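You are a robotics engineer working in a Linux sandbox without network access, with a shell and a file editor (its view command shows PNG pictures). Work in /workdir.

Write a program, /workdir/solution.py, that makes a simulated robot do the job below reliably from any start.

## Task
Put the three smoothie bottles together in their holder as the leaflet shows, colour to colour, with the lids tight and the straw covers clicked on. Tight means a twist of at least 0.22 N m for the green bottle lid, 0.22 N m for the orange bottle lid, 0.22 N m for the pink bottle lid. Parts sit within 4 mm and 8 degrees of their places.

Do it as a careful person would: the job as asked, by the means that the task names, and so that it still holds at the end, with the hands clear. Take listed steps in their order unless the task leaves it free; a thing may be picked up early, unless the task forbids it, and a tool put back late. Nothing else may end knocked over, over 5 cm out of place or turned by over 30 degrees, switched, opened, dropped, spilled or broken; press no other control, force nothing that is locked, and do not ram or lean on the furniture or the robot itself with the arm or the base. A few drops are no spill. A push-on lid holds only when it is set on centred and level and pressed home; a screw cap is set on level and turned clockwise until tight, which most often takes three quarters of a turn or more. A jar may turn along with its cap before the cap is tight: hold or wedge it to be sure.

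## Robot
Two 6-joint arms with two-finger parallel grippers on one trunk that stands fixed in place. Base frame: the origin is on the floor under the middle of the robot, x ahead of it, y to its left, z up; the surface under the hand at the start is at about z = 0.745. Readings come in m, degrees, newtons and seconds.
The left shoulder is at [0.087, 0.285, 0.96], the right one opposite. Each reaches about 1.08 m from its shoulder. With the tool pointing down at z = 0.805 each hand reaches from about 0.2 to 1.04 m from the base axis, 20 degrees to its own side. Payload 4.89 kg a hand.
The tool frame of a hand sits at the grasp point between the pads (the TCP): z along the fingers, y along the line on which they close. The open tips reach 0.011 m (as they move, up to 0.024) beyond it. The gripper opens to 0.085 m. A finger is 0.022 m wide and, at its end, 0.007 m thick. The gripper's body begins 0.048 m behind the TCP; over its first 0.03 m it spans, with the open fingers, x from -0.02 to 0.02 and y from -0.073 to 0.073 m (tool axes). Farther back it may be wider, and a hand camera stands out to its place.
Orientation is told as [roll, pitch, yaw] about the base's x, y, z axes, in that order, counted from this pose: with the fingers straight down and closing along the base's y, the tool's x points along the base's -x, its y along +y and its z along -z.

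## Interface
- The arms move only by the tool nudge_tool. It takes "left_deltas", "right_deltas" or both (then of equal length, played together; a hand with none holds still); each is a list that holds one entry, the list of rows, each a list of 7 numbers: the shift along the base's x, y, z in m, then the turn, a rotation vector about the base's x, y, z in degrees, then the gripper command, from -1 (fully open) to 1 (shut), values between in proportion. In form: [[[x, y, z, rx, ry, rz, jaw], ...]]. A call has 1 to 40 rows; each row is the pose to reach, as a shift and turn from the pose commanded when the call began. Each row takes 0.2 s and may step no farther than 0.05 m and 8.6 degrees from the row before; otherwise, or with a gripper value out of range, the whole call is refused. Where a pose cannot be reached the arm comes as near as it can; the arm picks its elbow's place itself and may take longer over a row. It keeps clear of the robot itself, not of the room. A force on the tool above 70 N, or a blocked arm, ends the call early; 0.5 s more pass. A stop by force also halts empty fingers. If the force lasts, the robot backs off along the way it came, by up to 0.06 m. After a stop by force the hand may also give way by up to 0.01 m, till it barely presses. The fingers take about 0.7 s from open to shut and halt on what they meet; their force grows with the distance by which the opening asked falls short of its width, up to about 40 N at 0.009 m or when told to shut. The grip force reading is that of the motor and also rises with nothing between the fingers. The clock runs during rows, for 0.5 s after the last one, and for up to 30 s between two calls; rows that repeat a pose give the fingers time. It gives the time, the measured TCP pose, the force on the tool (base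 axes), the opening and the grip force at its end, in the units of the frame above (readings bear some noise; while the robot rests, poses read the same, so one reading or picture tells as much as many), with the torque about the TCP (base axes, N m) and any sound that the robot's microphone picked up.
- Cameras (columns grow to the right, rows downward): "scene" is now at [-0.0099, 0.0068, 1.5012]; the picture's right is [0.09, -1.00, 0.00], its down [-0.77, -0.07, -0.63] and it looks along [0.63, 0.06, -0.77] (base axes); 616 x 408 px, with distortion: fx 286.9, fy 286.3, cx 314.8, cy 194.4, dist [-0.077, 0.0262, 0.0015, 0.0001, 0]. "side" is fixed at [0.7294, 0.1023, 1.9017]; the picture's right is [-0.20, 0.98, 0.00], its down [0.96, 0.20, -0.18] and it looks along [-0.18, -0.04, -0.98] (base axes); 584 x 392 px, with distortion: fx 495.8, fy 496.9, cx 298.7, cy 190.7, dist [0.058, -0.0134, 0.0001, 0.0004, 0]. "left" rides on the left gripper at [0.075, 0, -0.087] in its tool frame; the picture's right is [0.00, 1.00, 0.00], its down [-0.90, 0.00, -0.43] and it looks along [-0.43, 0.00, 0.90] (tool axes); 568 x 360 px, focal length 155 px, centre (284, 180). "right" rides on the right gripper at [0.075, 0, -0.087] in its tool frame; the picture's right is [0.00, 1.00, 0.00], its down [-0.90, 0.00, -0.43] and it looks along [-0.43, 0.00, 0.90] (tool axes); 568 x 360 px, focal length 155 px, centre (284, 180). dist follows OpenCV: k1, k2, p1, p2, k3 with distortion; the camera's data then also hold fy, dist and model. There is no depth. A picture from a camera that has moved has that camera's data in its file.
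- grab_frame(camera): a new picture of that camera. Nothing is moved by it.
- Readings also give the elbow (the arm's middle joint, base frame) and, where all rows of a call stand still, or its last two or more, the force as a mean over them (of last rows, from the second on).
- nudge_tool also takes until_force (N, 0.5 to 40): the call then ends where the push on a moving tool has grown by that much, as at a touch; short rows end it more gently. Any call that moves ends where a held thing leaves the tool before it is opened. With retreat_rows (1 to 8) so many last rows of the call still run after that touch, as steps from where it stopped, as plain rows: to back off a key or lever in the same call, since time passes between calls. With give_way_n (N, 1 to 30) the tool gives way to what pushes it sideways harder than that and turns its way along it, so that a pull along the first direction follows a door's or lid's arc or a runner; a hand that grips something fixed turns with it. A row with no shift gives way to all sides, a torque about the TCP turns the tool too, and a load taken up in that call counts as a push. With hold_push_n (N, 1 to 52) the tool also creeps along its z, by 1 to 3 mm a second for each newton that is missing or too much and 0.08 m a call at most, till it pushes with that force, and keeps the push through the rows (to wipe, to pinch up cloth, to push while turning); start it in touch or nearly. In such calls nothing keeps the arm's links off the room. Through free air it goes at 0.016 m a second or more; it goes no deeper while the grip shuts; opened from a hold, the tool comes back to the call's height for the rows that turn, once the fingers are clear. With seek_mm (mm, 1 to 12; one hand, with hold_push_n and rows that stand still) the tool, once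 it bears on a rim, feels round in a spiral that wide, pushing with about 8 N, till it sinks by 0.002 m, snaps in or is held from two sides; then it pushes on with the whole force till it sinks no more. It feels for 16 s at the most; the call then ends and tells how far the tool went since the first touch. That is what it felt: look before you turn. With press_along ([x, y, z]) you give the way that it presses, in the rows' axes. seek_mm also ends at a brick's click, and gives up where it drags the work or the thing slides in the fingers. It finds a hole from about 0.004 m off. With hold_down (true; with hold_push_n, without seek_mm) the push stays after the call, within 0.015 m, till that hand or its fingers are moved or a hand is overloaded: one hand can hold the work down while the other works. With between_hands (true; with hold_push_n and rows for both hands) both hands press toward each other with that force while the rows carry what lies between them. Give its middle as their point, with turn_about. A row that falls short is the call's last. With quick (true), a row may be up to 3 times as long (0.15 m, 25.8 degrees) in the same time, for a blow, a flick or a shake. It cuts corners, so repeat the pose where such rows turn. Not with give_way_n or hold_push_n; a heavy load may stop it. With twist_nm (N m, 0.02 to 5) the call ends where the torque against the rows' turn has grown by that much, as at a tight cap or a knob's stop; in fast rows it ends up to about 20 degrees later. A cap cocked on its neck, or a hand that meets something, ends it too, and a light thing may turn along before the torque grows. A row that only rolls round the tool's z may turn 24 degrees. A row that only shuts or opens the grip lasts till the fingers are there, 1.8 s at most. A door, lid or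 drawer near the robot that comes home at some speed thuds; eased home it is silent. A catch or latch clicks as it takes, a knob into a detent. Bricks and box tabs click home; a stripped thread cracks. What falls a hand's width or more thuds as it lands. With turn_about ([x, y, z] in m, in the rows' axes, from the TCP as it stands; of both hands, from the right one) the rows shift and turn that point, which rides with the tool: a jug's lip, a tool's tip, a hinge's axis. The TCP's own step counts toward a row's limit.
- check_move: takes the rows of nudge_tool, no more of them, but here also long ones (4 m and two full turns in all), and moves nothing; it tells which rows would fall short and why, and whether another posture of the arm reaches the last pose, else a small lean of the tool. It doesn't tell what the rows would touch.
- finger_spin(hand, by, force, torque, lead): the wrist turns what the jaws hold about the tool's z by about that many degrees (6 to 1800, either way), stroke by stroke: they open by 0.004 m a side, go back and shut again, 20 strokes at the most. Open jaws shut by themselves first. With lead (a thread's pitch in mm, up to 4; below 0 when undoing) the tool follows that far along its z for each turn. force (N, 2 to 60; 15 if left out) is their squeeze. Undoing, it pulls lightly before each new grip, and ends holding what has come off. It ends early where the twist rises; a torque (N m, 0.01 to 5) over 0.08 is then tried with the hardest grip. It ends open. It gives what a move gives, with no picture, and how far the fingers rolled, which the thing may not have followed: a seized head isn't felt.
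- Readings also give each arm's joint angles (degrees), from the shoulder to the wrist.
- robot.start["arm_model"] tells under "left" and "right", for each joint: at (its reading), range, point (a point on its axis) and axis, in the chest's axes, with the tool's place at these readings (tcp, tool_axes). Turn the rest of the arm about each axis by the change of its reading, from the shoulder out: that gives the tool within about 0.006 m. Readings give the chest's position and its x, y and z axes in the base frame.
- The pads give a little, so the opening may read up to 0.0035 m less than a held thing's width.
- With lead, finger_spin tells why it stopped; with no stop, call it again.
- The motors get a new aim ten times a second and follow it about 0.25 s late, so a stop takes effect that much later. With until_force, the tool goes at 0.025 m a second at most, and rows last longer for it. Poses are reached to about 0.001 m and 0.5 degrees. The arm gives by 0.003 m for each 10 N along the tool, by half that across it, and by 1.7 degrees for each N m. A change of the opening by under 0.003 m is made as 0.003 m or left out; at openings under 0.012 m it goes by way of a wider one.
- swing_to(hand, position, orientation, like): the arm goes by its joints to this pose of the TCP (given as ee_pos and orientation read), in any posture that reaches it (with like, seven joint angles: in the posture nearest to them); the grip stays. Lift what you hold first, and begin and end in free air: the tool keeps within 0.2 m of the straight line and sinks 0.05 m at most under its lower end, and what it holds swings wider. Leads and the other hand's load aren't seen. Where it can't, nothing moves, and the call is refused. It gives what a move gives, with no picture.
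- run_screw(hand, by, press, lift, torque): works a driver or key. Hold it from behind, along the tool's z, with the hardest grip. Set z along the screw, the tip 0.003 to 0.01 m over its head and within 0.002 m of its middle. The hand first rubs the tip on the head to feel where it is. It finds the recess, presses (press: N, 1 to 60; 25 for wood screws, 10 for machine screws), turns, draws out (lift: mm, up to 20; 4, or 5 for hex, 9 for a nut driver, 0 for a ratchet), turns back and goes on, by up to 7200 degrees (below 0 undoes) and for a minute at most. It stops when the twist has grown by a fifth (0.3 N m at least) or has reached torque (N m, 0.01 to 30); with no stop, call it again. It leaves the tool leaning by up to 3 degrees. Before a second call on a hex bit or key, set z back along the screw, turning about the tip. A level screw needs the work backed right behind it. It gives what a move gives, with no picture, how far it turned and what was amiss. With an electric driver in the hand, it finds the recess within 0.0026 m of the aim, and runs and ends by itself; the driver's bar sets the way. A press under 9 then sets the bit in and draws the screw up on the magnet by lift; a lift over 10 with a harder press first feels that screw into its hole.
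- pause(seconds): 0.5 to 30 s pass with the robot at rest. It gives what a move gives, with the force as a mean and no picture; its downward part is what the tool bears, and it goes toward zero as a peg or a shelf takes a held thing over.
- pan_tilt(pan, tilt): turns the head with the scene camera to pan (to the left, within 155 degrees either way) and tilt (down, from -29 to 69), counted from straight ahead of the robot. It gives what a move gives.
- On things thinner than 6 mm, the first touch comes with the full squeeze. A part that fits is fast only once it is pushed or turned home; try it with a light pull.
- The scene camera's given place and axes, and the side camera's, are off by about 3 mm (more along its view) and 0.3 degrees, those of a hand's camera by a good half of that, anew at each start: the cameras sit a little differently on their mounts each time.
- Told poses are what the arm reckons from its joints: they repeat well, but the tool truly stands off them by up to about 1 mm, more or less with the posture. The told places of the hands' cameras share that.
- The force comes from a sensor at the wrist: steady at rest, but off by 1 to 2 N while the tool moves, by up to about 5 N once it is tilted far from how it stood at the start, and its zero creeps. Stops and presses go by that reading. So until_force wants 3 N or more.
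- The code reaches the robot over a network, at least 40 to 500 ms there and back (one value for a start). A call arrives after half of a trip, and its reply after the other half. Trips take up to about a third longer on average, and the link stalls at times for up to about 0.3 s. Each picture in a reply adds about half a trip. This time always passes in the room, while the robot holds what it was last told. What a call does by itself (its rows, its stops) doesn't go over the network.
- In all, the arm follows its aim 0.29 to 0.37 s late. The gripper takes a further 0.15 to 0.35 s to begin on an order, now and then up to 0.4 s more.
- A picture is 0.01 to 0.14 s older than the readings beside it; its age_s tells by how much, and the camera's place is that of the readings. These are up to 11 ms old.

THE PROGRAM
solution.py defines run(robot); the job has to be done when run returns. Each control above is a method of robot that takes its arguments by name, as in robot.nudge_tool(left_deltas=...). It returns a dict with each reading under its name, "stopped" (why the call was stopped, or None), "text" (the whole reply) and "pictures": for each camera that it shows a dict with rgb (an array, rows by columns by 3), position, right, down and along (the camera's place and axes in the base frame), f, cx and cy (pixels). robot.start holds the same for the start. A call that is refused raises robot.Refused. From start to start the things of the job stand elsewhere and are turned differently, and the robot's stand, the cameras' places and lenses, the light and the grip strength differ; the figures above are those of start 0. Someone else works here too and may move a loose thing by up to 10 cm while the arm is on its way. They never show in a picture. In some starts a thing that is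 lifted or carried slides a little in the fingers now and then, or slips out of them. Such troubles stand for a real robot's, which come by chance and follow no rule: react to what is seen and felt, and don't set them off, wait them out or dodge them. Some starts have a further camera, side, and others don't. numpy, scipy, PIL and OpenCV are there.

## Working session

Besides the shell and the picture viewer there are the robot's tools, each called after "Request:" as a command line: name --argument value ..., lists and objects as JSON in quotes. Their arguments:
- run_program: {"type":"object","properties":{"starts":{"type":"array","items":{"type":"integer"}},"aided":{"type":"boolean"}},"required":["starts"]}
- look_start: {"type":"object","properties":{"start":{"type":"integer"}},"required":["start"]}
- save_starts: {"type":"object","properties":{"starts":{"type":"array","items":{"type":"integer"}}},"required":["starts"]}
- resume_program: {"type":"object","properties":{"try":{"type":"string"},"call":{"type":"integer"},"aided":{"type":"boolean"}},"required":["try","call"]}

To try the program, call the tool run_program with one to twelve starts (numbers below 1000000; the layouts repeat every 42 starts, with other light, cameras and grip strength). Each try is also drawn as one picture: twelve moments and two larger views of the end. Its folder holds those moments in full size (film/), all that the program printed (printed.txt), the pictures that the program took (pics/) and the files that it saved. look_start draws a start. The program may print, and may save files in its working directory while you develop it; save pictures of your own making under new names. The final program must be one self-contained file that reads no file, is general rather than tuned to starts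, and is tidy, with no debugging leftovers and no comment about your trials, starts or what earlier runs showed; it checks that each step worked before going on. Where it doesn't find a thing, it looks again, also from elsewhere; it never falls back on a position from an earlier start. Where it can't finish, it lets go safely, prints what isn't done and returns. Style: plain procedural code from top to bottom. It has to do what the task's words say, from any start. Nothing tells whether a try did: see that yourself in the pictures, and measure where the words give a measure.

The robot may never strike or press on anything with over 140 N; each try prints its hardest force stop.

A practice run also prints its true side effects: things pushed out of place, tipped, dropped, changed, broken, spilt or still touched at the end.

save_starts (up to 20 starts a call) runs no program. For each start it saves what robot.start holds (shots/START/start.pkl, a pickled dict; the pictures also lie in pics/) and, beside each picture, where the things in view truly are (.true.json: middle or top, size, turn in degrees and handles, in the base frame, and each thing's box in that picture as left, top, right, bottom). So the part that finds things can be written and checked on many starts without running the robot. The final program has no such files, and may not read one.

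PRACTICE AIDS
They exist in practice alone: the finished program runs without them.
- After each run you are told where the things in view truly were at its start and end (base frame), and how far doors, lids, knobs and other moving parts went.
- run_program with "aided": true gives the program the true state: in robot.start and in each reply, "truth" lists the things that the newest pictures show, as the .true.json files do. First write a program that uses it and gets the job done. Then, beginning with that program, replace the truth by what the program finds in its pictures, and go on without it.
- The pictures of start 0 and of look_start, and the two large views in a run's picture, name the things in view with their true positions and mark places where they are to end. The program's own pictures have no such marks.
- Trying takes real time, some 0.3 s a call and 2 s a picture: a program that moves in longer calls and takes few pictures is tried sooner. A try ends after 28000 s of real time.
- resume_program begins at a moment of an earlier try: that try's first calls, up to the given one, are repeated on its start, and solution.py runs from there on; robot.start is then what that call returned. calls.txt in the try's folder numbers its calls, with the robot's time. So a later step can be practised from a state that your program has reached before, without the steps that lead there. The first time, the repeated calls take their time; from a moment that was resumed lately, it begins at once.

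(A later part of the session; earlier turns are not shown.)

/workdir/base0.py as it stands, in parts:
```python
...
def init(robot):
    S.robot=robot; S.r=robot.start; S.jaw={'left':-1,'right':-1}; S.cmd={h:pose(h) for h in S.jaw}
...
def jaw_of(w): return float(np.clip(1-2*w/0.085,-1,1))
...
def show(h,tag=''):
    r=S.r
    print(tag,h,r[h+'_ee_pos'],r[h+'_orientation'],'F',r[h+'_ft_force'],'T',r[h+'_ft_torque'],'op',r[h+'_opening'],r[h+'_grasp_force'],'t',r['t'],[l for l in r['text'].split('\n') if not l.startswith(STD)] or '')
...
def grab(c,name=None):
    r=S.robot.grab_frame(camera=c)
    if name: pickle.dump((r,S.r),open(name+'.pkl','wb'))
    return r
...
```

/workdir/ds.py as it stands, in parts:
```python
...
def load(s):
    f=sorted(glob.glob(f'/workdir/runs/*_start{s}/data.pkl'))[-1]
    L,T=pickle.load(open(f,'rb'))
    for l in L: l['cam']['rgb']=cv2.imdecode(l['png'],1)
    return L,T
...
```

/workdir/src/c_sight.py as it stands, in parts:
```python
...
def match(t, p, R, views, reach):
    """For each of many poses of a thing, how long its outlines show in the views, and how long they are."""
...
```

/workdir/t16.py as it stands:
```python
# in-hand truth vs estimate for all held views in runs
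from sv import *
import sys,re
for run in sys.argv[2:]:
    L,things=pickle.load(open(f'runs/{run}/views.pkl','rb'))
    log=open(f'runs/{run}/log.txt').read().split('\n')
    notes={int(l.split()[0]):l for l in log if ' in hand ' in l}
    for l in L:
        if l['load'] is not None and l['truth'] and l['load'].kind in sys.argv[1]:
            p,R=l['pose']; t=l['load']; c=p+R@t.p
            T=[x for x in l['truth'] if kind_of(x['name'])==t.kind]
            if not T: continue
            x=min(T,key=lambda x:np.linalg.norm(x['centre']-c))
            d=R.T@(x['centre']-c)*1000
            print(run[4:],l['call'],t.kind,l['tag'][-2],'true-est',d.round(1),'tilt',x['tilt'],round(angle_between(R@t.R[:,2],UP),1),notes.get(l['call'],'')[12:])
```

```bash
cd /workdir && python t16.py bottle,strainer,lid,straw 012_start0 012_start3 012_start8 012_start18 012_start20 012_start31 012_start34 012_start2 > v/inhand.txt; python - <<'E'
import re,numpy as np,collections
rows=[]
for l in open('/workdir/v/inhand.txt'):
    m=re.match(r'(\S+) (\d+) (\w+) (\w+) true-est \[(.*?)\] tilt (\S+) (\S+)(.*)',l)
    d=np.array(m[5].split(),float); rows.append((m[1],int(m[2]),m[3],m[4],d,float(m[6]),float(m[7]),m[8],l))
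by=collections.defaultdict(list)
for r in rows:
    if r[3] in('aim','lower_in'): by[r[2]].append([*np.abs(r[4]),abs(r[5]-r[6])]+([float(x) for x in r[7].split()[-3:]] if r[7].strip() else [0,0,0]))
for k,v in by.items():
    v=np.array(v); print(k,len(v),'med',np.median(v,0).round(1),'p90',np.percentile(v,90,axis=0).round(1),'max',v.max(0).round(1))
for r in rows:
    if r[3] in('aim','lower_in') and (np.abs(r[4]).max()>2.2 or abs(r[5]-r[6])>2 or (r[7].strip() and (float(r[7].split()[-3])>1.6 or float(r[7].split()[-2])>4))): print(r[8].strip())
E
```

```text
bottle 48 med [0.6 0.2 0.3 0.2 0.3 0.5 0.4] p90 [1.1 0.5 0.6 0.4 0.9 1.5 0.5] max [1.7 1.2 5.8 1.  2.3 2.8 0.5]
strainer 51 med [0.6 0.3 0.3 0.2 0.3 1.5 0.4] p90 [1.1 0.7 1.  0.4 1.2 3.4 0.5] max [1.6 1.2 6.6 0.8 4.5 5.2 0.6]
lid 48 med [0.6 0.3 0.6 0.2 0.6 2.4 0.7] p90 [1.3 0.5 1.2 0.8 1.  4.3 0.8] max [1.5 0.7 2.9 2.  2.2 5.3 0.8]
straw 49 med [0.5 0.3 0.2 0.2 0.  0.  0. ] p90 [1.1 0.5 0.6 0.3 0.  0.  0. ] max [1.6 1.1 2.1 0.3 0.  0.  0. ]
start0 263 lid aim true-est [1.2 0.4 0.4] tilt 0 0.1 in hand lid 2.2 4.2 0.74
start0 325 lid lower_in true-est [1.3 0.3 1.2] tilt 0 0.2 in hand lid 0.4 4.6 0.53
start3 47 bottle aim true-est [-0.  -0.1  5.4] tilt 1 0.0 in hand bottle 2.1 2.8 0.34
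start3 49 bottle lower_in true-est [-0.5  0.4  5.8] tilt 1 0.1 in hand bottle 2.3 1.9 0.37
start3 253 strainer aim true-est [ 1.6  0.8 -3.7] tilt 0 0.2 in hand strainer 2.1 1.2 0.48
start3 255 strainer lower_in true-est [ 1.5  0.5 -4. ] tilt 0 0.2 in hand strainer 2.8 2.7 0.4
start3 278 strainer aim true-est [ 1.   0.3 -3.1] tilt 0 0.2 in hand strainer 1.9 1.5 0.56
start3 280 strainer lower_in true-est [ 0.7  0.2 -2.7] tilt 0 0.1 in hand strainer 2.4 3.2 0.5
start3 368 lid lower_in true-est [-0.1 -0.7  1.1] tilt 0 0.1 in hand lid 0.3 4.1 0.68
start8 189 strainer aim true-est [-0.1 -0.3 -0.4] tilt 0 0.1 in hand strainer 0.3 5.1 0.43
start8 191 strainer lower_in true-est [-0.6  0.4  0.1] tilt 0 0.2 in hand strainer 0.2 5.2 0.36
start8 307 lid aim true-est [ 0.3 -0.1  1.2] tilt 0 0.3 in hand lid 1.1 4.4 0.83
start8 347 lid aim true-est [ 0.2 -0.2  0.7] tilt 1 0.2 in hand lid 0.5 4.7 0.78
start8 349 lid lower_in true-est [ 0.2 -0.   0.6] tilt 1 0.2 in hand lid 0.3 4.1 0.76
start18 320 lid aim true-est [-1.4  0.2  0.5] tilt 0 0.2 in hand lid 0.3 5.3 0.59
start31 237 lid aim true-est [-0.1  0.2  2.8] tilt 0 0.1 in hand lid 0.7 2.8 0.75
start31 239 lid lower_in true-est [-0.6 -0.4  2.9] tilt 0 0.1 in hand lid 0.5 3.0 0.74
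start2 272 strainer aim true-est [ 0.4  0.1 -6.6] tilt 0 0.1 in hand strainer 4.5 5.2 0.38
start2 382 lid lower_in true-est [ 0.1 -0.2  0.3] tilt 0 0.1 in hand lid 1.7 4.6 0.53
```

```bash
cd /workdir && for k in bottle strainer lid straw cover; do echo "== $k"; grep -h "seated $k" runs/012_start*/log.txt | awk '{$1="";$2="";$3="";$4=""; printf "%s;", $0}' | tr -s ' '; echo; done; echo; for k in bottle strainer lid straw cover; do echo "== lowered $k"; grep -h "lowered $k" runs/012_start*/log.txt | sed -E 's/.*lowered [a-z]+ //; s/ \[.*//' | tr '\n' ';'; echo; done
```

```text
== bottle
 [-0.1 -0.9] 0.51; [-0.3 -0. ] 0.53; [ 0.5 -0.7] 0.5; [1.6 0.6] 0.37; [ 1.1 -1.4] 0.56; [-0.6 1.7] 0.49; [-0.9 0.3] 0.53; [ 0.6 -0.4] 0.57; [0.3 0.9] 0.53; [0.7 1. ] 0.38; [0. 0.1] 0.54; [-0.8 -0.4] 0.42; [-0.1 0.4] 0.57; [ 0.5 -1.6] 0.57; [0.2 2.5] 0.58; [-0.4 -0.8] 0.32; [ 0.7 -0.9] 0.53; [-0.7 1.2] 0.53; [ 0.4 -1.4] 0.59; [-0.1 0.1] 0.54; [ 0.4 -1. ] 0.45; [-0.1 0.1] 0.46; [ 1.2 -1.8] 0.53; [0.2 1.3] 0.55;
== strainer
 [-0.7 0.7] 0.54; [0.1 0.1] 0.81; [-0. 0.1] 0.8; [ 0.7 -0.6] 0.79; [1.8 0.1] 0.73; [ 0.3 -1. ] 0.85; [-0.7 -0.1] 0.79; [0.2 0.4] 0.75; [0.2 0. ] 0.64; [-0.9 0.8] 0.72; [-0.9 -0.9] 0.71; [-0.1 0.6] 0.83; [ 0.4 -1.5] 0.74; [ 1.5 -0.9] 0.7; [0.4 0.6] 0.83; [-1. -0.2] 0.75; [-1.1 1.3] 0.78; [-1.1 -0. ] 0.62; [-0.6 -0.2] 0.66; [-0.5 1.6] 0.82; [-1.1 0.2] 0.72; [-1.8 1.3] 0.47; [-0.9 0.1] 0.47; [0. 1.7] 0.78;
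== lid
 [0.9 0.3] 0.76; [1.2 2.1] 0.6; [ 0.3 -0.4] 0.77; [0.2 2.7] 0.84; [-1.1 2.8] 0.77; [1.9 1.7] 0.74; [-0.4 -0.7] 0.8; [-0.4 -2.2] 0.62; [-0.4 -0.2] 0.8; [0.2 0.6] 0.79; [-0.1 1.2] 0.7; [1.2 1.7] 0.76; [0.9 0. ] 0.76; [0.9 1.5] 0.62; [ 1. -0.1] 0.86; [0.4 1.4] 0.84; [1. 2.1] 0.83; [0.2 1. ] 0.74; [1.5 0.9] 0.82; [-1.2 1.8] 0.74; [1.3 1.6] 0.8; [-0.5 0.7] 0.74; [-0.8 2. ] 0.61; [-1.1 0.1] 0.84;
== straw
 [ 6.5 -2.3] 0.24; [ 2.9 -0.6] 0.64; [1.8 2.9] 0.59; [3.4 2.3] 0.37; [ 4.2 -1.6] 0.59; [0.1 1.3] 0.63; [-1. 4.] 0.42; [ 4. -0.3] 0.73; [1.9 3.8] 0.65; [-2.4 2.5] 0.35; [ 2.6 -1.8] 0.63; [1.9 0.7] 0.57; [ 0.3 -3.3] 0.54; [2.2 4.1] 0.57; [ 2.9 -3.2] 0.76; [ 0.9 -0. ] 0.44; [-0.3 -0.8] 0.82; [0.5 0. ] 0.7; [-1.8 -2.6] 0.37; [-0.1 2.3] 0.42; [-1.2 -1.2] 0.77; [ 3.3 -2.1] 0.45; [ 2. -1.8] 0.63; [1.7 0.3] 0.52;
== cover
 [3.3 1.2] 0.42; [3.9 0.5] 0.4; [-0.6 -2.2] 0.42; [1.9 0.7] 0.47; [1.7 2.5] 0.4; [1.1 0.4] 0.43; [5.2 2.1] 0.4; [1.8 0.6] 0.45; [ 2. -0.5] 0.31; [-0.3 -2.3] 0.49; [-0.6 0.5] 0.43;

== lowered bottle
(0, 0) True -0.1;(0, 0) True 0.1;(0, 0) True -0.0;(0, 0) True -0.0;(0, 0) True -0.1;(0, 0) True -0.4;(0, 0) True 0.2;(0, 0) True 0.1;(0, 0) True 0.0;(0, 0) True 0.3;(0, 0) True 0.2;(0, 0) True 0.1;(0, 0) True 5.7;(0, 0) True 41.8;(1.5, 0) True 41.6;(-1.5, 0) True 41.5;(0, 1.4) True 40.9;(0, -1.4) True 0.4;(0, 0) True 0.1;(0, 0) True -0.2;(0, 0) True 0.0;(0, 0) True -0.1;(0, 0) True 0.2;(0, 0) True -0.1;(0, 0) True -0.3;(0, 0) True 40.4;(1.5, 0) True 0.1;(0, 0) True 0.0;(0, 0) True 0.1;
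== lowered strainer
(0, 0) True 2.3;(0, 0) True 2.2;(0, 0) True 2.4;(0, 0) True 2.1;(0, 0) True 2.4;(0, 0) True 2.7;(0, 0) True 2.7;(0, 0) True 3.4;(0, 0) True 2.7;(0, 0) True 2.7;(0, 0) True 2.4;(0, 0) True 2.1;(0, 0) True 2.2;(0, 0) True 2.3;(0, 0) True 2.6;(0, 0) True 2.7;(0, 0) True 3.1;(0, 0) True 2.7;(0, 0) True 2.5;(0, 0) True 2.5;(0, 0) True 2.4;(0, 0) True 3.4;(0, 0) True 2.6;(0, 0) True 2.6;
== lowered lid
(0, 0) True 6.4;(0, 0) True 6.1;(0, 0) True 6.3;(0, 0) True 6.3;(0, 0) True 6.4;(0, 0) True 11.7;(1.5, 0) True 19.7;(-1.5, 0) True 6.1;(0, 0) True 1.6;(0, 0) True 6.2;(0, 0) True 6.3;(0, 0) True 6.4;(0, 0) True 6.2;(0, 0) True 6.3;(0, 0) True 5.9;(0, 0) True 5.7;(0, 0) True 6.3;(0, 0) True 8.2;(0, 0) True 6.1;(0, 0) True 6.1;(0, 0) True 5.9;(0, 0) True 6.4;(0, 0) True 6.2;(0, 0) True 6.3;(0, 0) True 6.2;(0, 0) True 6.0;
== lowered straw
(0, 0) True 2.3;(0, 0) True 2.7;(0, 0) True 3.4;(0, 0) True 2.5;(0, 0) True 2.6;(0, 0) True 144.5;(1.5, 0) True 144.3;(-1.5, 0) True 144.5;(0, 1.4) True 144.3;(0, -1.4) True 2.8;(0, 0) True 2.5;(0, 0) True 2.6;(0, 0) True 1.9;(0, 0) True 2.3;(0, 0) True 3.0;(0, 0) True 2.9;(0, 0) True 2.3;(0, 0) True 2.6;(0, 0) True 2.7;(0, 0) True 2.5;(0, 0) True 2.7;(0, 0) True 2.8;(0, 0) True 2.4;(0, 0) True 2.1;(0, 0) True 2.1;(0, 0) True 2.2;(0, 0) True 2.8;(0, 0) True 2.6;
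== lowered cover
(0, 0) True 0.7;(0, 0) True 0.8;(0, 0) True 10.5;(1.5, 0) True 11.6;(-1.5, 0) True 10.9;(0, 1.4) True 11.6;(0, -1.4) True 0.9;(0, 0) True 0.9;(0, 0) True 0.6;(0, 0) True 0.5;(0, 0) True 0.6;(0, 0) True 1.0;(0, 0) True 0.7;(0, 0) True 0.9;(0, 0) True 0.8;(0, 0) True 0.6;(0, 0) True 0.9;(0, 0) True 0.7;(0, 0) True 1.0;(0, 0) True 0.8;(0, 0) True 0.7;(0, 0) True 1.0;(0, 0) True 0.5;(0, 0) True 0.7;
```

```bash
cd /workdir && for s in 0 3 31; do echo "== $s"; grep -E " press |lowered lid|seated lid" runs/012_start$s/log.txt | head -24 | cut -c1-140; done
```

```text
== 0
 267  598.5 lowered lid (0, 0) True 6.4 [-0.2, 1.2, 0.6]
 268  603.9 press 12 False 240 0.8957 [-1.4, -0.3, 9.5] [-0.19, 0.25, 0.02]
 274  618.9 press 12 False 240 0.8919 [-2.0, 2.2, 9.7] [-0.04, 0.05, 0.03]
 280  631.3 press 12 True 67 0.8907 [-0.5, 0.9, 0.8] [-0.01, 0.09, -0.03]
 281  633.4 press 20 True 4 0.8904 [-0.6, 1.3, 0.8] [-0.06, -0.13, -0.01]
 285  637.9 seated lid [0.9 0.3] 0.76
 329  726.8 lowered lid (0, 0) True 6.1 [-1.1, 0.0, 0.9]
 330  732.0 press 12 False 239 0.8956 [-2.2, 0.0, 10.5] [-0.27, 0.04, 0.03]
 336  747.2 press 12 False 240 0.8914 [0.1, 0.3, 11.0] [-0.07, -0.01, 0.05]
 342  759.6 press 12 True 69 0.8906 [-0.5, 1.5, -0.9] [-0.01, -0.08, -0.17]
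 343  762.5 press 20 True 7 0.89 [-1.8, 1.0, 1.4] [-0.11, -0.2, 0.0]
 347  767.1 seated lid [1.2 2.1] 0.6
 369  811.1 lowered lid (0, 0) True 6.3 [-1.0, 0.8, 0.2]
 370  816.4 press 12 False 240 0.896 [-3.1, 0.5, 11.5] [-0.03, -0.05, 0.07]
 376  831.5 press 12 False 240 0.8919 [-1.0, 0.0, 13.5] [-0.17, -0.24, 0.04]
 382  844.0 press 12 True 70 0.8915 [-0.3, 2.0, -0.3] [0.02, -0.2, -0.29]
 383  846.2 press 20 True 3 0.8906 [-1.6, 1.0, 1.6] [-0.17, -0.16, -0.01]
 387  850.6 seated lid [ 0.3 -0.4] 0.77
== 3
 308  656.0 lowered lid (0, 0) True 5.9 [-0.6, 0.4, 1.3]
 309  661.6 press 12 False 240 0.8953 [-1.8, 2.5, 10.7] [-0.15, 0.12, 0.05]
 315  678.0 press 12 False 240 0.8911 [0.1, 0.5, 10.7] [-0.14, 0.02, -0.05]
 321  691.2 press 12 True 69 0.8911 [-1.0, 1.5, 1.6] [-0.16, 0.05, -0.06]
 322  693.2 press 20 True 1 0.8912 [-0.9, -0.3, 2.0] [-0.06, -0.04, -0.03]
 326  698.2 seated lid [0.9 0. ] 0.76
 370  804.2 lowered lid (0, 0) True 5.7 [-0.5, 0.4, 2.0]
 371  809.6 press 12 False 240 0.8956 [-2.6, 1.2, 12.3] [-0.08, 0.03, 0.04]
 377  825.3 press 12 False 240 0.893 [-2.4, -0.3, 9.6] [-0.06, 0.02, 0.04]
 383  838.5 press 12 True 69 0.8903 [-1.9, -0.2, 1.1] [-0.04, 0.02, -0.26]
 384  842.9 press 20 False 16 0.8809 [-1.4, -1.6, 15.9] [-0.11, 0.07, 0.11]
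 386  845.5 press 12 True 2 0.8803 [-0.5, 0.6, 1.1] [0.06, 0.03, 0.03]
 387  847.8 press 20 True 2 0.8801 [-0.8, 0.4, 2.3] [-0.05, 0.0, -0.02]
 391  852.7 seated lid [0.9 1.5] 0.62
 487 1053.5 lowered lid (0, 0) True 6.3 [-0.9, 0.6, 1.5]
 488 1059.0 press 12 False 240 0.8962 [-3.3, 1.7, 12.0] [-0.17, 0.04, 0.04]
 494 1074.7 press 12 False 240 0.8936 [-1.8, 1.2, 11.0] [-0.11, 0.07, 0.03]
 500 1087.3 press 12 True 70 0.8914 [1.3, 1.2, 0.9] [-0.23, -0.23, -0.23]
 501 1089.8 press 20 True 3 0.8904 [-0.6, -0.2, 2.1] [-0.06, -0.02, -0.02]
 505 1094.7 seated lid [ 1.  -0.1] 0.86
 703 1511.0 press 25 False 0 0.9203 [-2.5, 2.7, 26.6] [0.21, 0.11, 0.01]
 786 1681.8 press 25 False 0 0.9117 [-3.3, -0.5, 18.3] [-0.07, 0.11, -0.02]
 900 1932.9 press 25 False 0 0.9201 [-1.3, -2.0, 26.4] [-0.27, 0.06, 0.01]
== 31
 241  456.1 lowered lid (0, 0) True 8.2 [-0.1, -1.6, -0.6]
 242  461.3 press 12 False 240 0.8973 [-1.9, -0.7, 11.1] [-0.02, 0.28, 0.03]
 248  475.7 press 12 False 240 0.8918 [-3.3, 1.0, 11.0] [-0.03, 0.21, 0.02]
 254  487.4 press 12 True 68 0.8899 [-1.5, -2.6, -0.9] [0.17, 0.0, -0.26]
 255  489.7 press 20 True 6 0.8864 [-1.4, -1.8, 1.1] [0.02, 0.19, -0.1]
 259  493.8 seated lid [0.4 1.4] 0.84
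 301  572.4 lowered lid (0, 0) True 6.1 [0.3, -0.6, -0.4]
 302  577.6 press 12 False 240 0.8953 [-2.0, -1.0, 12.1] [-0.04, 0.24, 0.04]
 308  592.3 press 12 False 240 0.8913 [-1.1, 0.9, 10.5] [0.03, 0.1, 0.04]
 314  603.8 press 12 True 67 0.8902 [0.4, -0.5, -1.1] [0.04, 0.02, 0.01]
 315  608.0 press 20 True 14 0.8829 [-0.5, -0.9, 0.5] [0.11, 0.07, -0.07]
 319  612.3 seated lid [1.  2.1] 0.83
 341  655.6 lowered lid (0, 0) True 6.1 [-0.1, -1.1, 0.4]
 342  660.8 press 12 False 240 0.8953 [-1.5, 1.3, 10.9] [0.0, 0.17, 0.04]
 348  675.3 press 12 False 240 0.8913 [-1.2, 1.0, 10.3] [0.07, 0.19, 0.04]
 354  686.9 press 12 True 70 0.89 [1.3, -0.3, -0.9] [0.05, 0.16, -0.03]
 355  689.1 press 20 True 7 0.8864 [-0.4, -1.3, 1.1] [0.02, 0.09, -0.05]
 359  693.2 seated lid [0.2 1. ] 0.74
 486  914.5 press 25 False 0 0.9148 [-3.7, -0.2, 21.2] [0.07, 0.21, -0.02]
 503  943.4 press 25 False 0 0.9208 [-2.7, -2.9, 25.1] [-0.01, 0.39, -0.02]
 505  947.2 press 45 False 0 0.9018 [-4.4, -2.4, 45.5] [-0.25, 0.56, 0.0]
 720 1347.5 press 25 False 0 0.9185 [-1.7, -2.4, 23.6] [-0.04, 0.21, 0.01]
 766 1429.2 press 25 False 0 0.921 [-3.4, -1.0, 25.1] [0.23, 0.14, -0.01]
 768 1432.9 press 45 False 0 0.9015 [-3.7, -0.2, 44.2] [0.05, 0.45, -0.02]
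```

```bash
cd /workdir && ls runs; for d in runs/00*_*; do echo $d $(tail -1 $d/calls.txt); done | head -30; ls runs/012_start3; cat runs/012_start3/printed.txt; python - <<'E'
import pickle
L,th=pickle.load(open('/workdir/runs/012_start3/views.pkl','rb'))
for l in L:
    if l['call'] in (326,391,505): print(l['call'],[t for t in l['truth'] if 'lid' in t['name']][:3])
E
```

```text
004_start16
005_start0
006_start34
006_start36
007_start34
007_start36
007_start5
008_start5
009_start0
009_start1
009_start2
009_start3
010_start0
010_start2
010_start3
011_start0
011_start3
011_start5
012_start0
012_start18
012_start2
012_start20
012_start3
012_start31
012_start34
012_start8
runs/004_start16
runs/005_start0 38 61.0 s grab_frame
runs/006_start34 108 144.6 s grab_frame
runs/006_start36 108 137.7 s grab_frame
runs/007_start34 108 160.4 s grab_frame
runs/007_start36 108 144.5 s grab_frame
runs/007_start5 102 202.1 s grab_frame
runs/008_start5 93 147.7 s grab_frame
runs/009_start0 148 300.7 s grab_frame
runs/009_start1 146 306.8 s grab_frame
runs/009_start2 145 253.4 s grab_frame
runs/009_start3 144 309.9 s grab_frame
calls.txt
film
film.png
log.txt
pics
printed.txt
solution.py
views.pkl
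Not done: the cover at the green pocket.
fitted 14 setbacks 17  cpu 118
326 [{'name': 'green bottle lid', 'centre': [0.41, 0.155, 0.893], 'size': [0.052, 0.052, 0.036], 'yaw': 39.0, 'tilt': 0, 'foot_top_z': [0.875, 0.911]}, {'name': 'orange bottle lid', 'centre': [0.283, 0.027, 0.771], 'size': [0.052, 0.052, 0.036], 'yaw': 82.0, 'tilt': 22, 'foot_top_z': [0.744, 0.799]}, {'name': 'pink bottle lid', 'centre': [0.609, -0.266, 0.775], 'size': [0.052, 0.052, 0.036], 'yaw': 111.0, 'tilt': 0, 'foot_top_z': [0.757, 0.793]}]
391 [{'name': 'green bottle lid', 'centre': [0.41, 0.155, 0.893], 'size': [0.052, 0.052, 0.036], 'yaw': 39.0, 'tilt': 0, 'foot_top_z': [0.875, 0.911]}, {'name': 'orange bottle lid', 'centre': [0.411, 0.071, 0.893], 'size': [0.052, 0.052, 0.036], 'yaw': 149.0, 'tilt': 0, 'foot_top_z': [0.875, 0.911]}, {'name': 'pink bottle lid', 'centre': [0.609, -0.266, 0.775], 'size': [0.052, 0.052, 0.036], 'yaw': 111.0, 'tilt': 0, 'foot_top_z': [0.757, 0.793]}]
505 [{'name': 'green bottle lid', 'centre': [0.411, 0.155, 0.893], 'size': [0.052, 0.052, 0.036], 'yaw': 40.0, 'tilt': 0, 'foot_top_z': [0.875, 0.911]}, {'name': 'orange bottle lid', 'centre': [0.412, 0.071, 0.893], 'size': [0.052, 0.052, 0.036], 'yaw': 149.0, 'tilt': 0, 'foot_top_z': [0.875, 0.911]}, {'name': 'pink bottle lid', 'centre': [0.412, -0.015, 0.893], 'size': [0.052, 0.052, 0.036], 'yaw': -152.0, 'tilt': 0, 'foot_top_z': [0.875, 0.911]}]tail: cannot open 'runs/004_start16/calls.txt' for reading: No such file or directory
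```

```bash
cd /workdir && cat runs/008_start5/solution.py | tail -70; cat runs/008_start5/printed.txt | tail -40 | cut -c1-200; cat runs/008_start5/calls.txt | tr '\n' ';' | sed 's/ s nudge_tool//g'
```

```text
import numpy as np, cv2, pickle, time
from scipy.spatial.transform import Rotation as Rot
R0=np.diag([-1.,1,-1])
class S: pass
def rv(v): return Rot.from_rotvec(v,degrees=True).as_matrix()
def Rz(a): return rv([0,0,a])
def Ry(a): return rv([0,a,0])
def Rx(a): return rv([a,0,0])
def init(robot):
    S.robot=robot; S.r=robot.start; S.jaw={'left':-1,'right':-1}; S.cmd={h:pose(h) for h in S.jaw}
def pose(h):
    return np.array(S.r[h+'_ee_pos']), Rot.from_euler('xyz',S.r[h+'_orientation'],degrees=True).as_matrix()@R0
def jaw_of(w): return float(np.clip(1-2*w/0.085,-1,1))
STD=('left_','right_','t:','chest','head','right joints','left joints')
def show(h,tag=''):
    r=S.r
    print(tag,h,r[h+'_ee_pos'],r[h+'_orientation'],'F',r[h+'_ft_force'],'T',r[h+'_ft_torque'],'op',r[h+'_opening'],r[h+'_grasp_force'],'t',r['t'],[l for l in r['text'].split('\n') if not l.startswith(STD)] or '')
def move(h,p=None,R=None,jaw=None,step=0.04,astep=8,hold=1,n=1,tag='',**kw):
    p0,Ra=S.cmd[h]
    p=p0 if p is None else np.array(p,float); R=Ra if R is None else R
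    if jaw is not None: S.jaw[h]=jaw
    d=p-p0; w=Rot.from_matrix(R@Ra.T).as_rotvec(degrees=True)
    n=int(max(n,np.ceil(np.linalg.norm(d)/step),np.ceil(np.linalg.norm(w)/astep)))
    rows=[[*map(float,d*(i+1)/n),*map(float,w*(i+1)/n),S.jaw[h]] for i in range(n)]
    rows+=[rows[-1]]*hold
    assert len(rows)<=40
    S.r=S.robot.nudge_tool(**{h+'_deltas':[rows]},**kw)
    p1,R1=pose(h)
    S.cmd[h]=(p,R) if not (S.r['stopped'] or 'hold_push_n' in kw) else (p1,R1)
    show(h,tag+' err %s %.1f'%(((p1-p)*1000).round(1),np.degrees(Rot.from_matrix(R1@R.T).magnitude())))
    return S.r
def rel(h,d,**kw): return move(h,S.cmd[h][0]+np.array(d),**kw)
def grab(c,name=None):
    r=S.robot.grab_frame(camera=c)
    if name: pickle.dump((r,S.r),open(name+'.pkl','wb'))
    return r
def tr(name,c='side'):
    L=[t for t in grab(c)['truth'] if name in t['name']]
    print('TRUTH',[(t['name'],t['centre'],t['yaw'],t['tilt']) for t in L]); return L
def run(robot):
    init(robot); S.jaw['right']=1
    def st():
        L=grab('left')['truth']
        print('   ',[(t['name'][-6:],t['centre'],t['yaw']) for t in L if t['name'] in('pink bottle lid','bottle holder','pink smoothie bottle')])
    p0=pose('right')[0]
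    def turn(a,n,**kw):
        rows=[[0,0,0,0,0,-a*(i+1)/n,1] for i in range(n)]
        S.r=robot.nudge_tool(right_deltas=[rows],**kw); S.cmd['right']=pose('right'); show('right','turn')
    def back(a):
        move('right',jaw=jaw_of(0.062))
        n=int(np.ceil(a/22)); rows=[[0,0,0,0,0,a*(i+1)/n,S.jaw['right']] for i in range(n)]
        S.r=robot.nudge_tool(right_deltas=[rows]); S.cmd['right']=pose('right'); show('right','back')
        move('right',jaw=1)
    turn(240,16,hold_push_n=8,twist_nm=0.15); st()
    move('right',hold_push_n=1,hold=3)
    back(240)
    turn(240,16,hold_push_n=8,twist_nm=0.15); st()
    move('right',hold_push_n=1,hold=3)
    back(240)
    for k in range(22):
        turn(10,3,hold_push_n=20); 
        if k%3==2: st()
        if abs(S.r['right_ft_torque'][2])>1.2: break
    st()
turn right [0.4603, -0.1147, 0.9127] [0.1, 0.2, -149.9] F [-0.8, 0.0, 5.3] T [-0.11, 0.09, 0.03] op 0.052 43.6 t 96.2 
    [('bottle', [0.46, -0.115, 0.824], -2.0), ('le lid', [0.461, -0.115, 0.896], 120.0), ('holder', [0.461, -0.03, 0.784], -90.0)]
 err [0.  0.1 0.1] 0.0 right [0.4603, -0.1146, 0.9128] [0.1, 0.2, -149.9] F [0.2, 0.7, 0.1] T [-0.07, 0.02, 0.0] op 0.052 43.7 t 98.2 
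 err [0. 0. 0.] 0.0 right [0.4603, -0.1146, 0.9128] [0.1, 0.2, -149.9] F [0.3, 0.7, 0.0] T [-0.11, 0.03, 0.01] op 0.0616 0.1 t 99.9 
back right [0.4601, -0.1144, 0.9127] [0.4, 0.0, 89.9] F [0.0, 0.3, 0.1] T [-0.05, -0.03, 0.02] op 0.0616 0.1 t 103.1 
 err [ 0.5 -0.8  0.2] 0.1 right [0.4606, -0.1152, 0.9129] [0.3, 0.0, 90.0] F [0.4, 0.1, 2.5] T [-0.02, 0.06, 0.0] op 0.0516 43.5 t 105.6 
turn right [0.4609, -0.1147, 0.91] [0.5, 0.3, -149.7] F [0.7, 0.6, 7.0] T [-0.12, -0.02, 0.02] op 0.0516 43.7 t 109.7 
    [('bottle', [0.461, -0.115, 0.824], -3.0), ('le lid', [0.461, -0.115, 0.893], -120.0), ('holder', [0.461, -0.03, 0.784], -90.0)]
 err [-0.1  0.   0.1] 0.1 right [0.4608, -0.1147, 0.9101] [0.5, 0.3, -149.8] F [0.6, 0.8, 2.4] T [-0.11, -0.04, 0.0] op 0.0516 43.8 t 111.8 
 err [ 0.2  0.1 -1. ] 0.5 right [0.461, -0.1146, 0.9091] [0.2, -0.1, -149.8] F [-0.2, 0.4, -0.5] T [-0.07, -0.02, 0.02] op 0.0624 0.1 t 113.4 
back right [0.4609, -0.1148, 0.9092] [0.5, 0.0, 90.1] F [-0.3, 0.6, 0.1] T [-0.08, -0.06, 0.01] op 0.0624 0.1 t 116.4 
 err [-0.3  0.1  0.3] 0.5 right [0.4606, -0.1147, 0.9095] [0.0, 0.0, 90.1] F [-0.3, 0.2, 0.3] T [-0.03, -0.08, 0.02] op 0.0516 43.2 t 118.9 
turn right [0.4611, -0.1146, 0.9092] [0.1, 0.0, 80.2] F [-2.8, -1.1, 19.6] T [-0.12, 0.19, 0.03] op 0.0516 44.0 t 120.3 
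turn right [0.4617, -0.1141, 0.9092] [0.2, 0.0, 70.2] F [-3.4, -0.8, 19.4] T [-0.03, -0.05, 0.06] op 0.0516 43.4 t 121.8 
turn right [0.4614, -0.115, 0.9088] [0.1, -0.3, 60.0] F [-1.3, 0.1, 19.2] T [-0.09, -0.1, 0.02] op 0.0516 43.0 t 123.2 
    [('bottle', [0.461, -0.115, 0.824], -4.0), ('le lid', [0.461, -0.115, 0.893], -150.0), ('holder', [0.461, -0.03, 0.784], -90.0)]
turn right [0.4614, -0.1149, 0.9086] [0.1, -0.3, 50.2] F [-1.2, -0.6, 18.9] T [-0.03, -0.12, 0.05] op 0.0516 43.6 t 125.1 
turn right [0.4616, -0.1146, 0.9085] [0.0, -0.1, 40.2] F [-1.4, -1.2, 19.1] T [-0.05, -0.07, 0.04] op 0.0516 43.8 t 126.6 
turn right [0.4616, -0.115, 0.9084] [0.2, -0.2, 30.2] F [-1.1, -0.1, 18.8] T [-0.05, -0.09, 0.04] op 0.0516 43.7 t 128.0 
    [('bottle', [0.461, -0.115, 0.824], -4.0), ('le lid', [0.462, -0.115, 0.892], -180.0), ('holder', [0.461, -0.03, 0.784], -90.0)]
turn right [0.4615, -0.1148, 0.9083] [0.1, -0.3, 20.7] F [-1.5, -1.8, 18.9] T [-0.19, -0.08, 0.23] op 0.0516 43.3 t 129.9 
turn right [0.4613, -0.1147, 0.9082] [0.0, -0.1, 11.9] F [-0.8, -2.4, 21.1] T [-0.22, 0.02, 0.94] op 0.0516 44.2 t 131.3 
turn right [0.4618, -0.1146, 0.9057] [0.3, -0.2, 1.1] F [-0.1, -1.7, 15.8] T [-0.14, 0.01, 0.59] op 0.052 43.9 t 132.7 
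    [('bottle', [0.461, -0.115, 0.824], -6.0), ('le lid', [0.461, -0.115, 0.892], 162.0), ('holder', [0.461, -0.03, 0.784], -90.0)]
turn right [0.4617, -0.1145, 0.9036] [0.2, -0.3, -8.2] F [1.3, -2.8, 16.6] T [-0.14, -0.02, 0.95] op 0.0512 42.0 t 134.5 
turn right [0.4619, -0.1149, 0.9011] [0.0, -0.3, -18.7] F [-0.7, -2.6, 16.2] T [-0.18, 0.02, 0.74] op 0.052 43.6 t 136.0 
turn right [0.4619, -0.1149, 0.8991] [0.2, -0.4, -28.6] F [-1.3, -3.0, 17.4] T [-0.16, -0.08, 0.71] op 0.0512 42.1 t 137.5 
    [('bottle', [0.461, -0.115, 0.824], -6.0), ('le lid', [0.461, -0.115, 0.892], 162.0), ('holder', [0.461, -0.03, 0.784], -90.0)]
turn right [0.4618, -0.1151, 0.8969] [0.3, -0.3, -38.5] F [-0.6, -2.1, 16.9] T [-0.19, 0.07, 0.85] op 0.052 43.5 t 139.2 
turn right [0.4617, -0.1152, 0.8943] [0.2, 0.0, -49.2] F [-1.4, -2.3, 17.5] T [-0.14, 0.08, 0.36] op 0.0516 43.0 t 140.9 
turn right [0.4617, -0.1145, 0.8933] [0.4, -0.1, -58.1] F [-0.8, 0.3, 17.3] T [-0.22, -0.01, 1.08] op 0.0516 42.2 t 142.3 
    [('bottle', [0.462, -0.115, 0.824], -8.0), ('le lid', [0.462, -0.115, 0.892], 159.0), ('holder', [0.464, -0.03, 0.784], -92.0)]
turn right [0.4616, -0.1145, 0.891] [0.2, 0.0, -68.8] F [-1.8, -1.7, 17.0] T [-0.14, -0.05, 0.65] op 0.0516 42.9 t 144.1 
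turn right [0.4617, -0.114, 0.8893] [0.6, -0.3, -78.3] F [0.3, 1.3, 16.7] T [-0.11, 0.04, 0.93] op 0.0508 39.9 t 145.6 
turn right [0.4632, -0.1156, 0.8889] [0.8, -0.4, -87.6] F [3.8, -4.8, 18.6] T [-0.37, -0.21, 1.35] op 0.0512 41.2 t 147.0 
    [('bottle', [0.463, -0.117, 0.824], -15.0), ('le lid', [0.463, -0.117, 0.892], 151.0), ('holder', [0.476, -0.033, 0.784], -99.0)]
    [('bottle', [0.463, -0.117, 0.824], -15.0), ('le lid', [0.463, -0.117, 0.892], 151.0), ('holder', [0.476, -0.033, 0.784], -99.0)]
1 1.7;2 4.0;3 5.6;4 8.8;5 11.3;6 11.5 s grab_frame;7 13.8;8 14.1 s grab_frame;9 17.6;10 19.2;11 19.6 s grab_frame;12 19.9 s grab_frame;13 23.5;14 23.7 s grab_frame;15 25.5;16 27.1;17 27.4 s grab_frame;18 27.8 s grab_frame;19 33.5;20 33.8 s grab_frame;21 37.8;22 41.2;23 42.9;24 45.3;25 47.7;26 48.0 s grab_frame;27 50.3;28 50.6 s grab_frame;29 54.2;30 55.5;31 55.7 s grab_frame;32 56.1 s grab_frame;33 58.2;34 58.5 s grab_frame;35 60.6;36 60.9 s grab_frame;37 63.1;38 64.5;39 64.8 s grab_frame;40 65.2 s grab_frame;41 70.9;42 71.1 s grab_frame;43 72.8;44 74.8;45 76.5;46 79.2;47 81.7;48 81.9 s grab_frame;49 84.3;50 84.5 s grab_frame;51 88.1;52 89.4;53 89.6 s grab_frame;54 90.0 s grab_frame;55 90.3 s grab_frame;56 92.0;57 96.2;58 96.4 s grab_frame;59 98.2;60 99.9;61 103.1;62 105.6;63 109.7;64 109.9 s grab_frame;65 111.8;66 113.4;67 116.4;68 118.9;69 120.3;70 121.8;71 123.2;72 123.5 s grab_frame;73 125.1;74 126.6;75 128.0;76 128.3 s grab_frame;77 129.9;78 131.3;79 132.7;80 133.0 s grab_frame;81 134.5;82 136.0;83 137.5;84 137.7 s grab_frame;85 139.2;86 140.9;87 142.3;88 142.6 s grab_frame;89 144.1;90 145.6;91 147.0;92 147.3 s grab_frame;93 147.7 s grab_frame;
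```

```bash
cd /workdir && for s in 0 3 8 18 20 31 34 2; do echo "== $s grip $(grep gripped runs/012_start$s/log.txt | awk '{print $6}' | sort -n | awk '{a[NR]=$1} END{print a[1],a[int(NR/2)],a[NR]}')"; grep -A3 "lowered cover.*True [0-9]\.[0-9] " runs/012_start$s/log.txt | grep -E "heard|press" | cut -c1-100; done; grep -h " text " runs/012_start*/log.txt | sed -E 's/^ *[0-9]+ +[0-9.]+ +text //; s/[0-9.]+/N/g' | sort | uniq -c | sort -rn | cut -c1-330 | head -30
```

```text
== 0 grip 39.0 39.7 40.3
== 3 grip 27.2 27.7 28.3
 703 1507.9   text ['heard: snap']
 703 1511.0 press 25 False 0 0.9203 [-2.5, 2.7, 26.6] [0.21, 0.11, 0.01]
 786 1678.8   text ['heard: snap', 'stops so far: 3, the hardest at 104 N']
 786 1681.8 press 25 False 0 0.9117 [-3.3, -0.5, 18.3] [-0.07, 0.11, -0.02]
 900 1929.8   text ['heard: snap', 'stops so far: 3, the hardest at 104 N']
 900 1932.9 press 25 False 0 0.9201 [-1.3, -2.0, 26.4] [-0.27, 0.06, 0.01]
== 8 grip 29.1 29.8 30.2
 552 1130.6   text ['heard: snap']
 552 1133.5 press 25 False 0 0.9169 [0.0, -0.6, 23.8] [-0.01, 0.14, 0.05]
 671 1378.0   text ['heard: snap']
 671 1380.9 press 25 False 0 0.92 [-2.8, -0.3, 24.9] [-0.13, 0.17, 0.02]
 744 1526.4   text ['heard: snap']
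 744 1529.3 press 25 False 0 0.9202 [0.2, -1.2, 22.1] [-0.24, 0.2, 0.0]
== 18 grip 40.8 41.8 42.3
 541 1056.2   text ['heard: snap']
 541 1059.1 press 25 False 0 0.9203 [-3.3, 2.1, 24.5] [0.19, 0.06, 0.04]
 627 1225.1   text ['heard: snap']
 627 1228.0 press 25 False 0 0.9203 [-0.7, 1.2, 25.0] [0.11, 0.05, 0.01]
 753 1462.2   text ['heard: snap']
 753 1465.0 press 25 False 0 0.9204 [-4.9, -3.5, 24.9] [-0.08, 0.09, -0.03]
== 20 grip 38.9 39.5 40.3
 549 1079.0   text ['heard: snap']
 549 1081.9 press 25 False 0 0.92 [-0.3, 1.7, 19.8] [-0.05, 0.04, 0.01]
 637 1247.8   text ['heard: snap']
 637 1250.7 press 25 False 0 0.92 [-0.7, 0.4, 24.5] [-0.12, 0.22, 0.03]
 758 1479.4   text ['heard: snap']
 758 1482.2 press 25 False 0 0.9206 [-4.0, -2.8, 26.0] [-0.13, 0.27, 0.01]
== 31 grip 36.8 37.7 38.2
 486  911.8   text ['heard: snap']
 486  914.5 press 25 False 0 0.9148 [-3.7, -0.2, 21.2] [0.07, 0.21, -0.02]
 720 1344.8   text ['heard: snap']
 720 1347.5 press 25 False 0 0.9185 [-1.7, -2.4, 23.6] [-0.04, 0.21, 0.01]
 830 1542.1   text ['heard: snap']
 830 1544.9 press 25 False 0 0.9201 [-0.5, -2.7, 26.3] [0.03, 0.23, 0.0]
== 34 grip 38.6 39.8 40.3
 444  823.9   text ['heard: snap']
 444  826.6 press 25 False 0 0.9202 [-1.1, 1.0, 24.9] [-0.08, 0.08, 0.01]
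 551 1015.6   text ['heard: snap']
 551 1018.4 press 25 False 0 0.9205 [-3.7, 2.3, 23.5] [-0.03, 0.04, -0.01]
 599 1102.8   text ['heard: snap']
 599 1105.6 press 25 False 0 0.9202 [-3.1, -2.0, 25.7] [-0.2, 0.08, 0.03]
== 2 grip 34.8 35.6 36.4
 809 1461.2   text ['heard: snap']
 809 1463.9 press 25 False 0 0.9202 [-4.1, 0.5, 24.3] [0.05, 0.01, -0.03]
 889 1600.1   text ['heard: snap', 'stops so far: 4, the hardest at 104 N']
 889 1602.8 press 25 False 0 0.9201 [-4.6, 1.9, 24.8] [0.3, 0.21, -0.01]
    434 ['stops so far: N, the hardest at N N']
     49 ['stopped in row N (right hand): the torque grew by the amount asked; the commanded pose is now the measured one']
     26 ['stops so far: N, the hardest at N N', 'stopped in row N (left hand): the force on the tool passed its limit at N N (the readings are from after the stop); the commanded pose is now the measured one']
     17 ['heard: snap']
      7 ['stops so far: N, the hardest at N N', 'stopped in row N (right hand): the force on the tool passed its limit at N N (the readings are from after the stop); the commanded pose is now the measured one']
      4 ['heard: pop', 'stops so far: N, the hardest at N N', 'stopped in row N (left hand): the force on the tool passed its limit at N N (the readings are from after the stop); the commanded pose is now the measured one']
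      3 ['heard: thud', 'stopped in row N (right hand): the held thing left the tool; the commanded pose is now the measured one']
      3 ['heard: snap', 'stops so far: N, the hardest at N N']
      1 ['heard: pop', 'stops so far: N, the hardest at N N']
```

```bash
cd /workdir && cp solution.py v/solution_012.py && sed -n '1,/^def run(robot)/p' runs/008_start5/solution.py | head -n -1 > v/exp_base.py && cat v/exp_base.py > solution.py && cat >> solution.py <<'E'
def run(robot):
    init(robot); S.jaw['right']=1
    def st():
        L=grab('left')['truth']
        print('   ',[(t['name'][-6:],t['centre'],t['yaw']) for t in L if t['name'] in('pink bottle lid','bottle holder','pink smoothie bottle')])
    def rows(rs,tag,**kw):
        S.r=robot.nudge_tool(right_deltas=[[[*map(float,r),S.jaw['right']] for r in rs]],**kw); show('right',tag)
    def turn(angles,tag,**kw): rows([(0,0,0,0,0,-a) for a in angles],tag,**kw)
    st()
    turn(np.linspace(0,40,5),'fast',hold_push_n=12,twist_nm=0.15)
    turn(np.arange(0,60,5),'medium',hold_push_n=12,twist_nm=0.12); st()
    turn([0,0],'still'); 
    for k in range(6):
        turn([0,0,2,2,2],'step',hold_push_n=12); st()
        if S.r['right_ft_torque'][2]>0.36: break
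    turn([0,0],'still'); 
    turn([0]*10,'press25',hold_push_n=25)
    rows([(0,0,0.0003*S.r['right_ft_force'][2],0,0,0)],'ease')
    turn([0,0],'still'); 
    S.jaw['right']=jaw_of(0.066); turn([0],'open')
    rows([(0,0,0.02,0,0,0),(0,0,0.04,0,0,0),(0,0,0.04,0,0,0)],'rise'); st()
E
```

```text
(no output)
```

Request:
resume_program --try "runs/008_start5" --call 68 --aided true

```text
start 5: the program ran to its end; ended at 145 s after 20 calls; force stops 0; side effects: none; picture: runs/013_start5/film.png
truly, at the start (base frame, m): green smoothie bottle middle [0.579, 0.09, 0.819], turned 107.0 degrees; strainer insert middle [0.453, 0.348, 0.772], turned -145.0 degrees; steel straw middle [0.606, 0.025, 0.841], turned -90.0 degrees; orange smoothie bottle middle [0.647, 0.227, 0.819], turned 98.0 degrees; strainer insert middle [0.649, 0.38, 0.765], turned -177.0 degrees; steel straw middle [0.606, -0.03, 0.841], turned -90.0 degrees; pink smoothie bottle middle [0.363, 0.348, 0.819], turned -63.0 degrees; strainer insert middle [0.542, 0.201, 0.772], turned -49.0 degrees; steel straw middle [0.606, -0.085, 0.841], turned -90.0 degrees; green bottle lid middle [0.453, -0.403, 0.775], turned -170.0 degrees; green straw cover middle [0.514, -0.329, 0.771], turned 148.0 degrees; orange bottle lid middle [0.374, -0.2, 0.775], turned -15.0 degrees; orange straw cover middle [0.564, -0.176, 0.771], turned 75.0 degrees; pink bottle lid middle [0.511, -0.265, 0.775], turned -90.0 degrees; pink straw cover middle [0.663, -0.232, 0.77], turned -17.0 degrees; bottle holder middle [0.461, -0.03, 0.784], turned -90.0 degrees
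truly, at the end (base frame, m): green smoothie bottle middle [0.579, 0.09, 0.819], turned 107.0 degrees; strainer insert middle [0.461, -0.115, 0.879], turned -60.0 degrees; steel straw middle [0.606, 0.025, 0.841], turned -90.0 degrees; orange smoothie bottle middle [0.647, 0.227, 0.819], turned 98.0 degrees; strainer insert middle [0.649, 0.38, 0.765], turned -177.0 degrees; steel straw middle [0.606, -0.03, 0.841], turned -90.0 degrees; pink smoothie bottle middle [0.461, -0.115, 0.824], turned -6.0 degrees; strainer insert middle [0.542, 0.201, 0.772], turned -49.0 degrees; steel straw middle [0.606, -0.085, 0.841], turned -90.0 degrees; green bottle lid middle [0.453, -0.403, 0.775], turned -170.0 degrees; green straw cover middle [0.514, -0.329, 0.77], turned 148.0 degrees; orange bottle lid middle [0.374, -0.2, 0.775], turned -15.0 degrees; orange straw cover middle [0.564, -0.176, 0.771], turned 75.0 degrees; pink bottle lid middle [0.461, -0.115, 0.893], turned 166.0 degrees; pink straw cover middle [0.663, -0.232, 0.77], turned -17.0 degrees; bottle holder middle [0.462, -0.03, 0.784], turned -90.0 degrees
.784], -90.0)]
fast right [0.4608, -0.1148, 0.9088] [0.1, -0.1, 50.1] F [-0.4, 0.2, 10.7] T [-0.01, 0.03, 0.04] op 0.0516 43.1 t 121.2 
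medium right [0.4607, -0.1145, 0.9086] [0.1, -0.1, 22.9] F [-0.7, 0.4, 1.1] T [-0.01, 0.07, -0.01] op 0.0516 43.1 t 123.5 ['stopped in row 9 (right hand): the torque grew by the amount asked; the commanded pose is now the measured one']
    [('bottle', [0.461, -0.115, 0.824], 0.0), ('le lid', [0.461, -0.115, 0.893], 173.0), ('holder', [0.461, -0.03, 0.784], -90.0)]
still right [0.4608, -0.1146, 0.9087] [0.2, -0.1, 22.9] F [-0.7, 0.2, 0.2] T [0.02, 0.03, -0.01] op 0.0516 42.7 t 125.1 
step right [0.4612, -0.1144, 0.9086] [0.1, -0.2, 21.1] F [-2.2, -0.7, 12.8] T [-0.05, 0.1, 0.14] op 0.0516 43.4 t 127.0 
    [('bottle', [0.461, -0.114, 0.824], -2.0), ('le lid', [0.461, -0.114, 0.892], 171.0), ('holder', [0.461, -0.03, 0.784], -90.0)]
step right [0.4613, -0.1146, 0.9086] [0.1, -0.3, 19.3] F [-2.7, -1.5, 12.2] T [-0.09, 0.11, 0.17] op 0.0516 43.8 t 129.2 
    [('bottle', [0.461, -0.115, 0.824], -4.0), ('le lid', [0.461, -0.115, 0.892], 169.0), ('holder', [0.461, -0.03, 0.784], -90.0)]
step right [0.4612, -0.1148, 0.9086] [0.0, -0.5, 17.3] F [-0.4, -1.5, 11.4] T [-0.07, 0.12, 0.23] op 0.0516 43.3 t 131.6 
    [('bottle', [0.461, -0.115, 0.824], -5.0), ('le lid', [0.461, -0.115, 0.892], 168.0), ('holder', [0.461, -0.03, 0.784], -90.0)]
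step right [0.4612, -0.1147, 0.9086] [0.0, -0.5, 15.8] F [-0.9, -1.6, 11.7] T [-0.06, 0.06, 0.5] op 0.0516 43.4 t 133.8 
    [('bottle', [0.461, -0.115, 0.824], -6.0), ('le lid', [0.461, -0.115, 0.892], 166.0), ('holder', [0.461, -0.03, 0.784], -90.0)]
still right [0.4612, -0.1147, 0.9086] [0.0, -0.5, 15.6] F [-1.2, -1.3, 11.9] T [-0.08, 0.01, 0.37] op 0.0516 43.4 t 135.4 
press25 right [0.4614, -0.1146, 0.9085] [0.0, -0.7, 15.5] F [-3.8, -2.7, 23.8] T [-0.1, 0.07, 0.29] op 0.0516 43.5 t 138.3 
ease right [0.4613, -0.1146, 0.9086] [0.0, -0.7, 15.4] F [-0.9, -1.2, 9.1] T [-0.05, -0.08, 0.27] op 0.0516 43.3 t 139.3 
still right [0.4613, -0.1146, 0.9086] [0.0, -0.7, 15.4] F [-0.8, -1.2, 9.4] T [-0.06, -0.06, 0.25] op 0.0516 43.6 t 140.5 
open right [0.4613, -0.1146, 0.9086] [0.0, -0.7, 15.5] F [-0.2, 0.2, 0.0] T [-0.03, -0.03, 0.01] op 0.0664 0.0 t 142.6 
rise right [0.4614, -0.1146, 0.9452] [0.2, -0.2, 15.0] F [0.1, 0.0, -0.1] T [0.0, 0.0, -0.01] op 0.0664 0.2 t 144.0 
    [('bottle', [0.461, -0.115, 0.824], -6.0), ('le lid', [0.461, -0.115, 0.893], 166.0), ('holder', [0.462, -0.03, 0.784], -90.0)]
```

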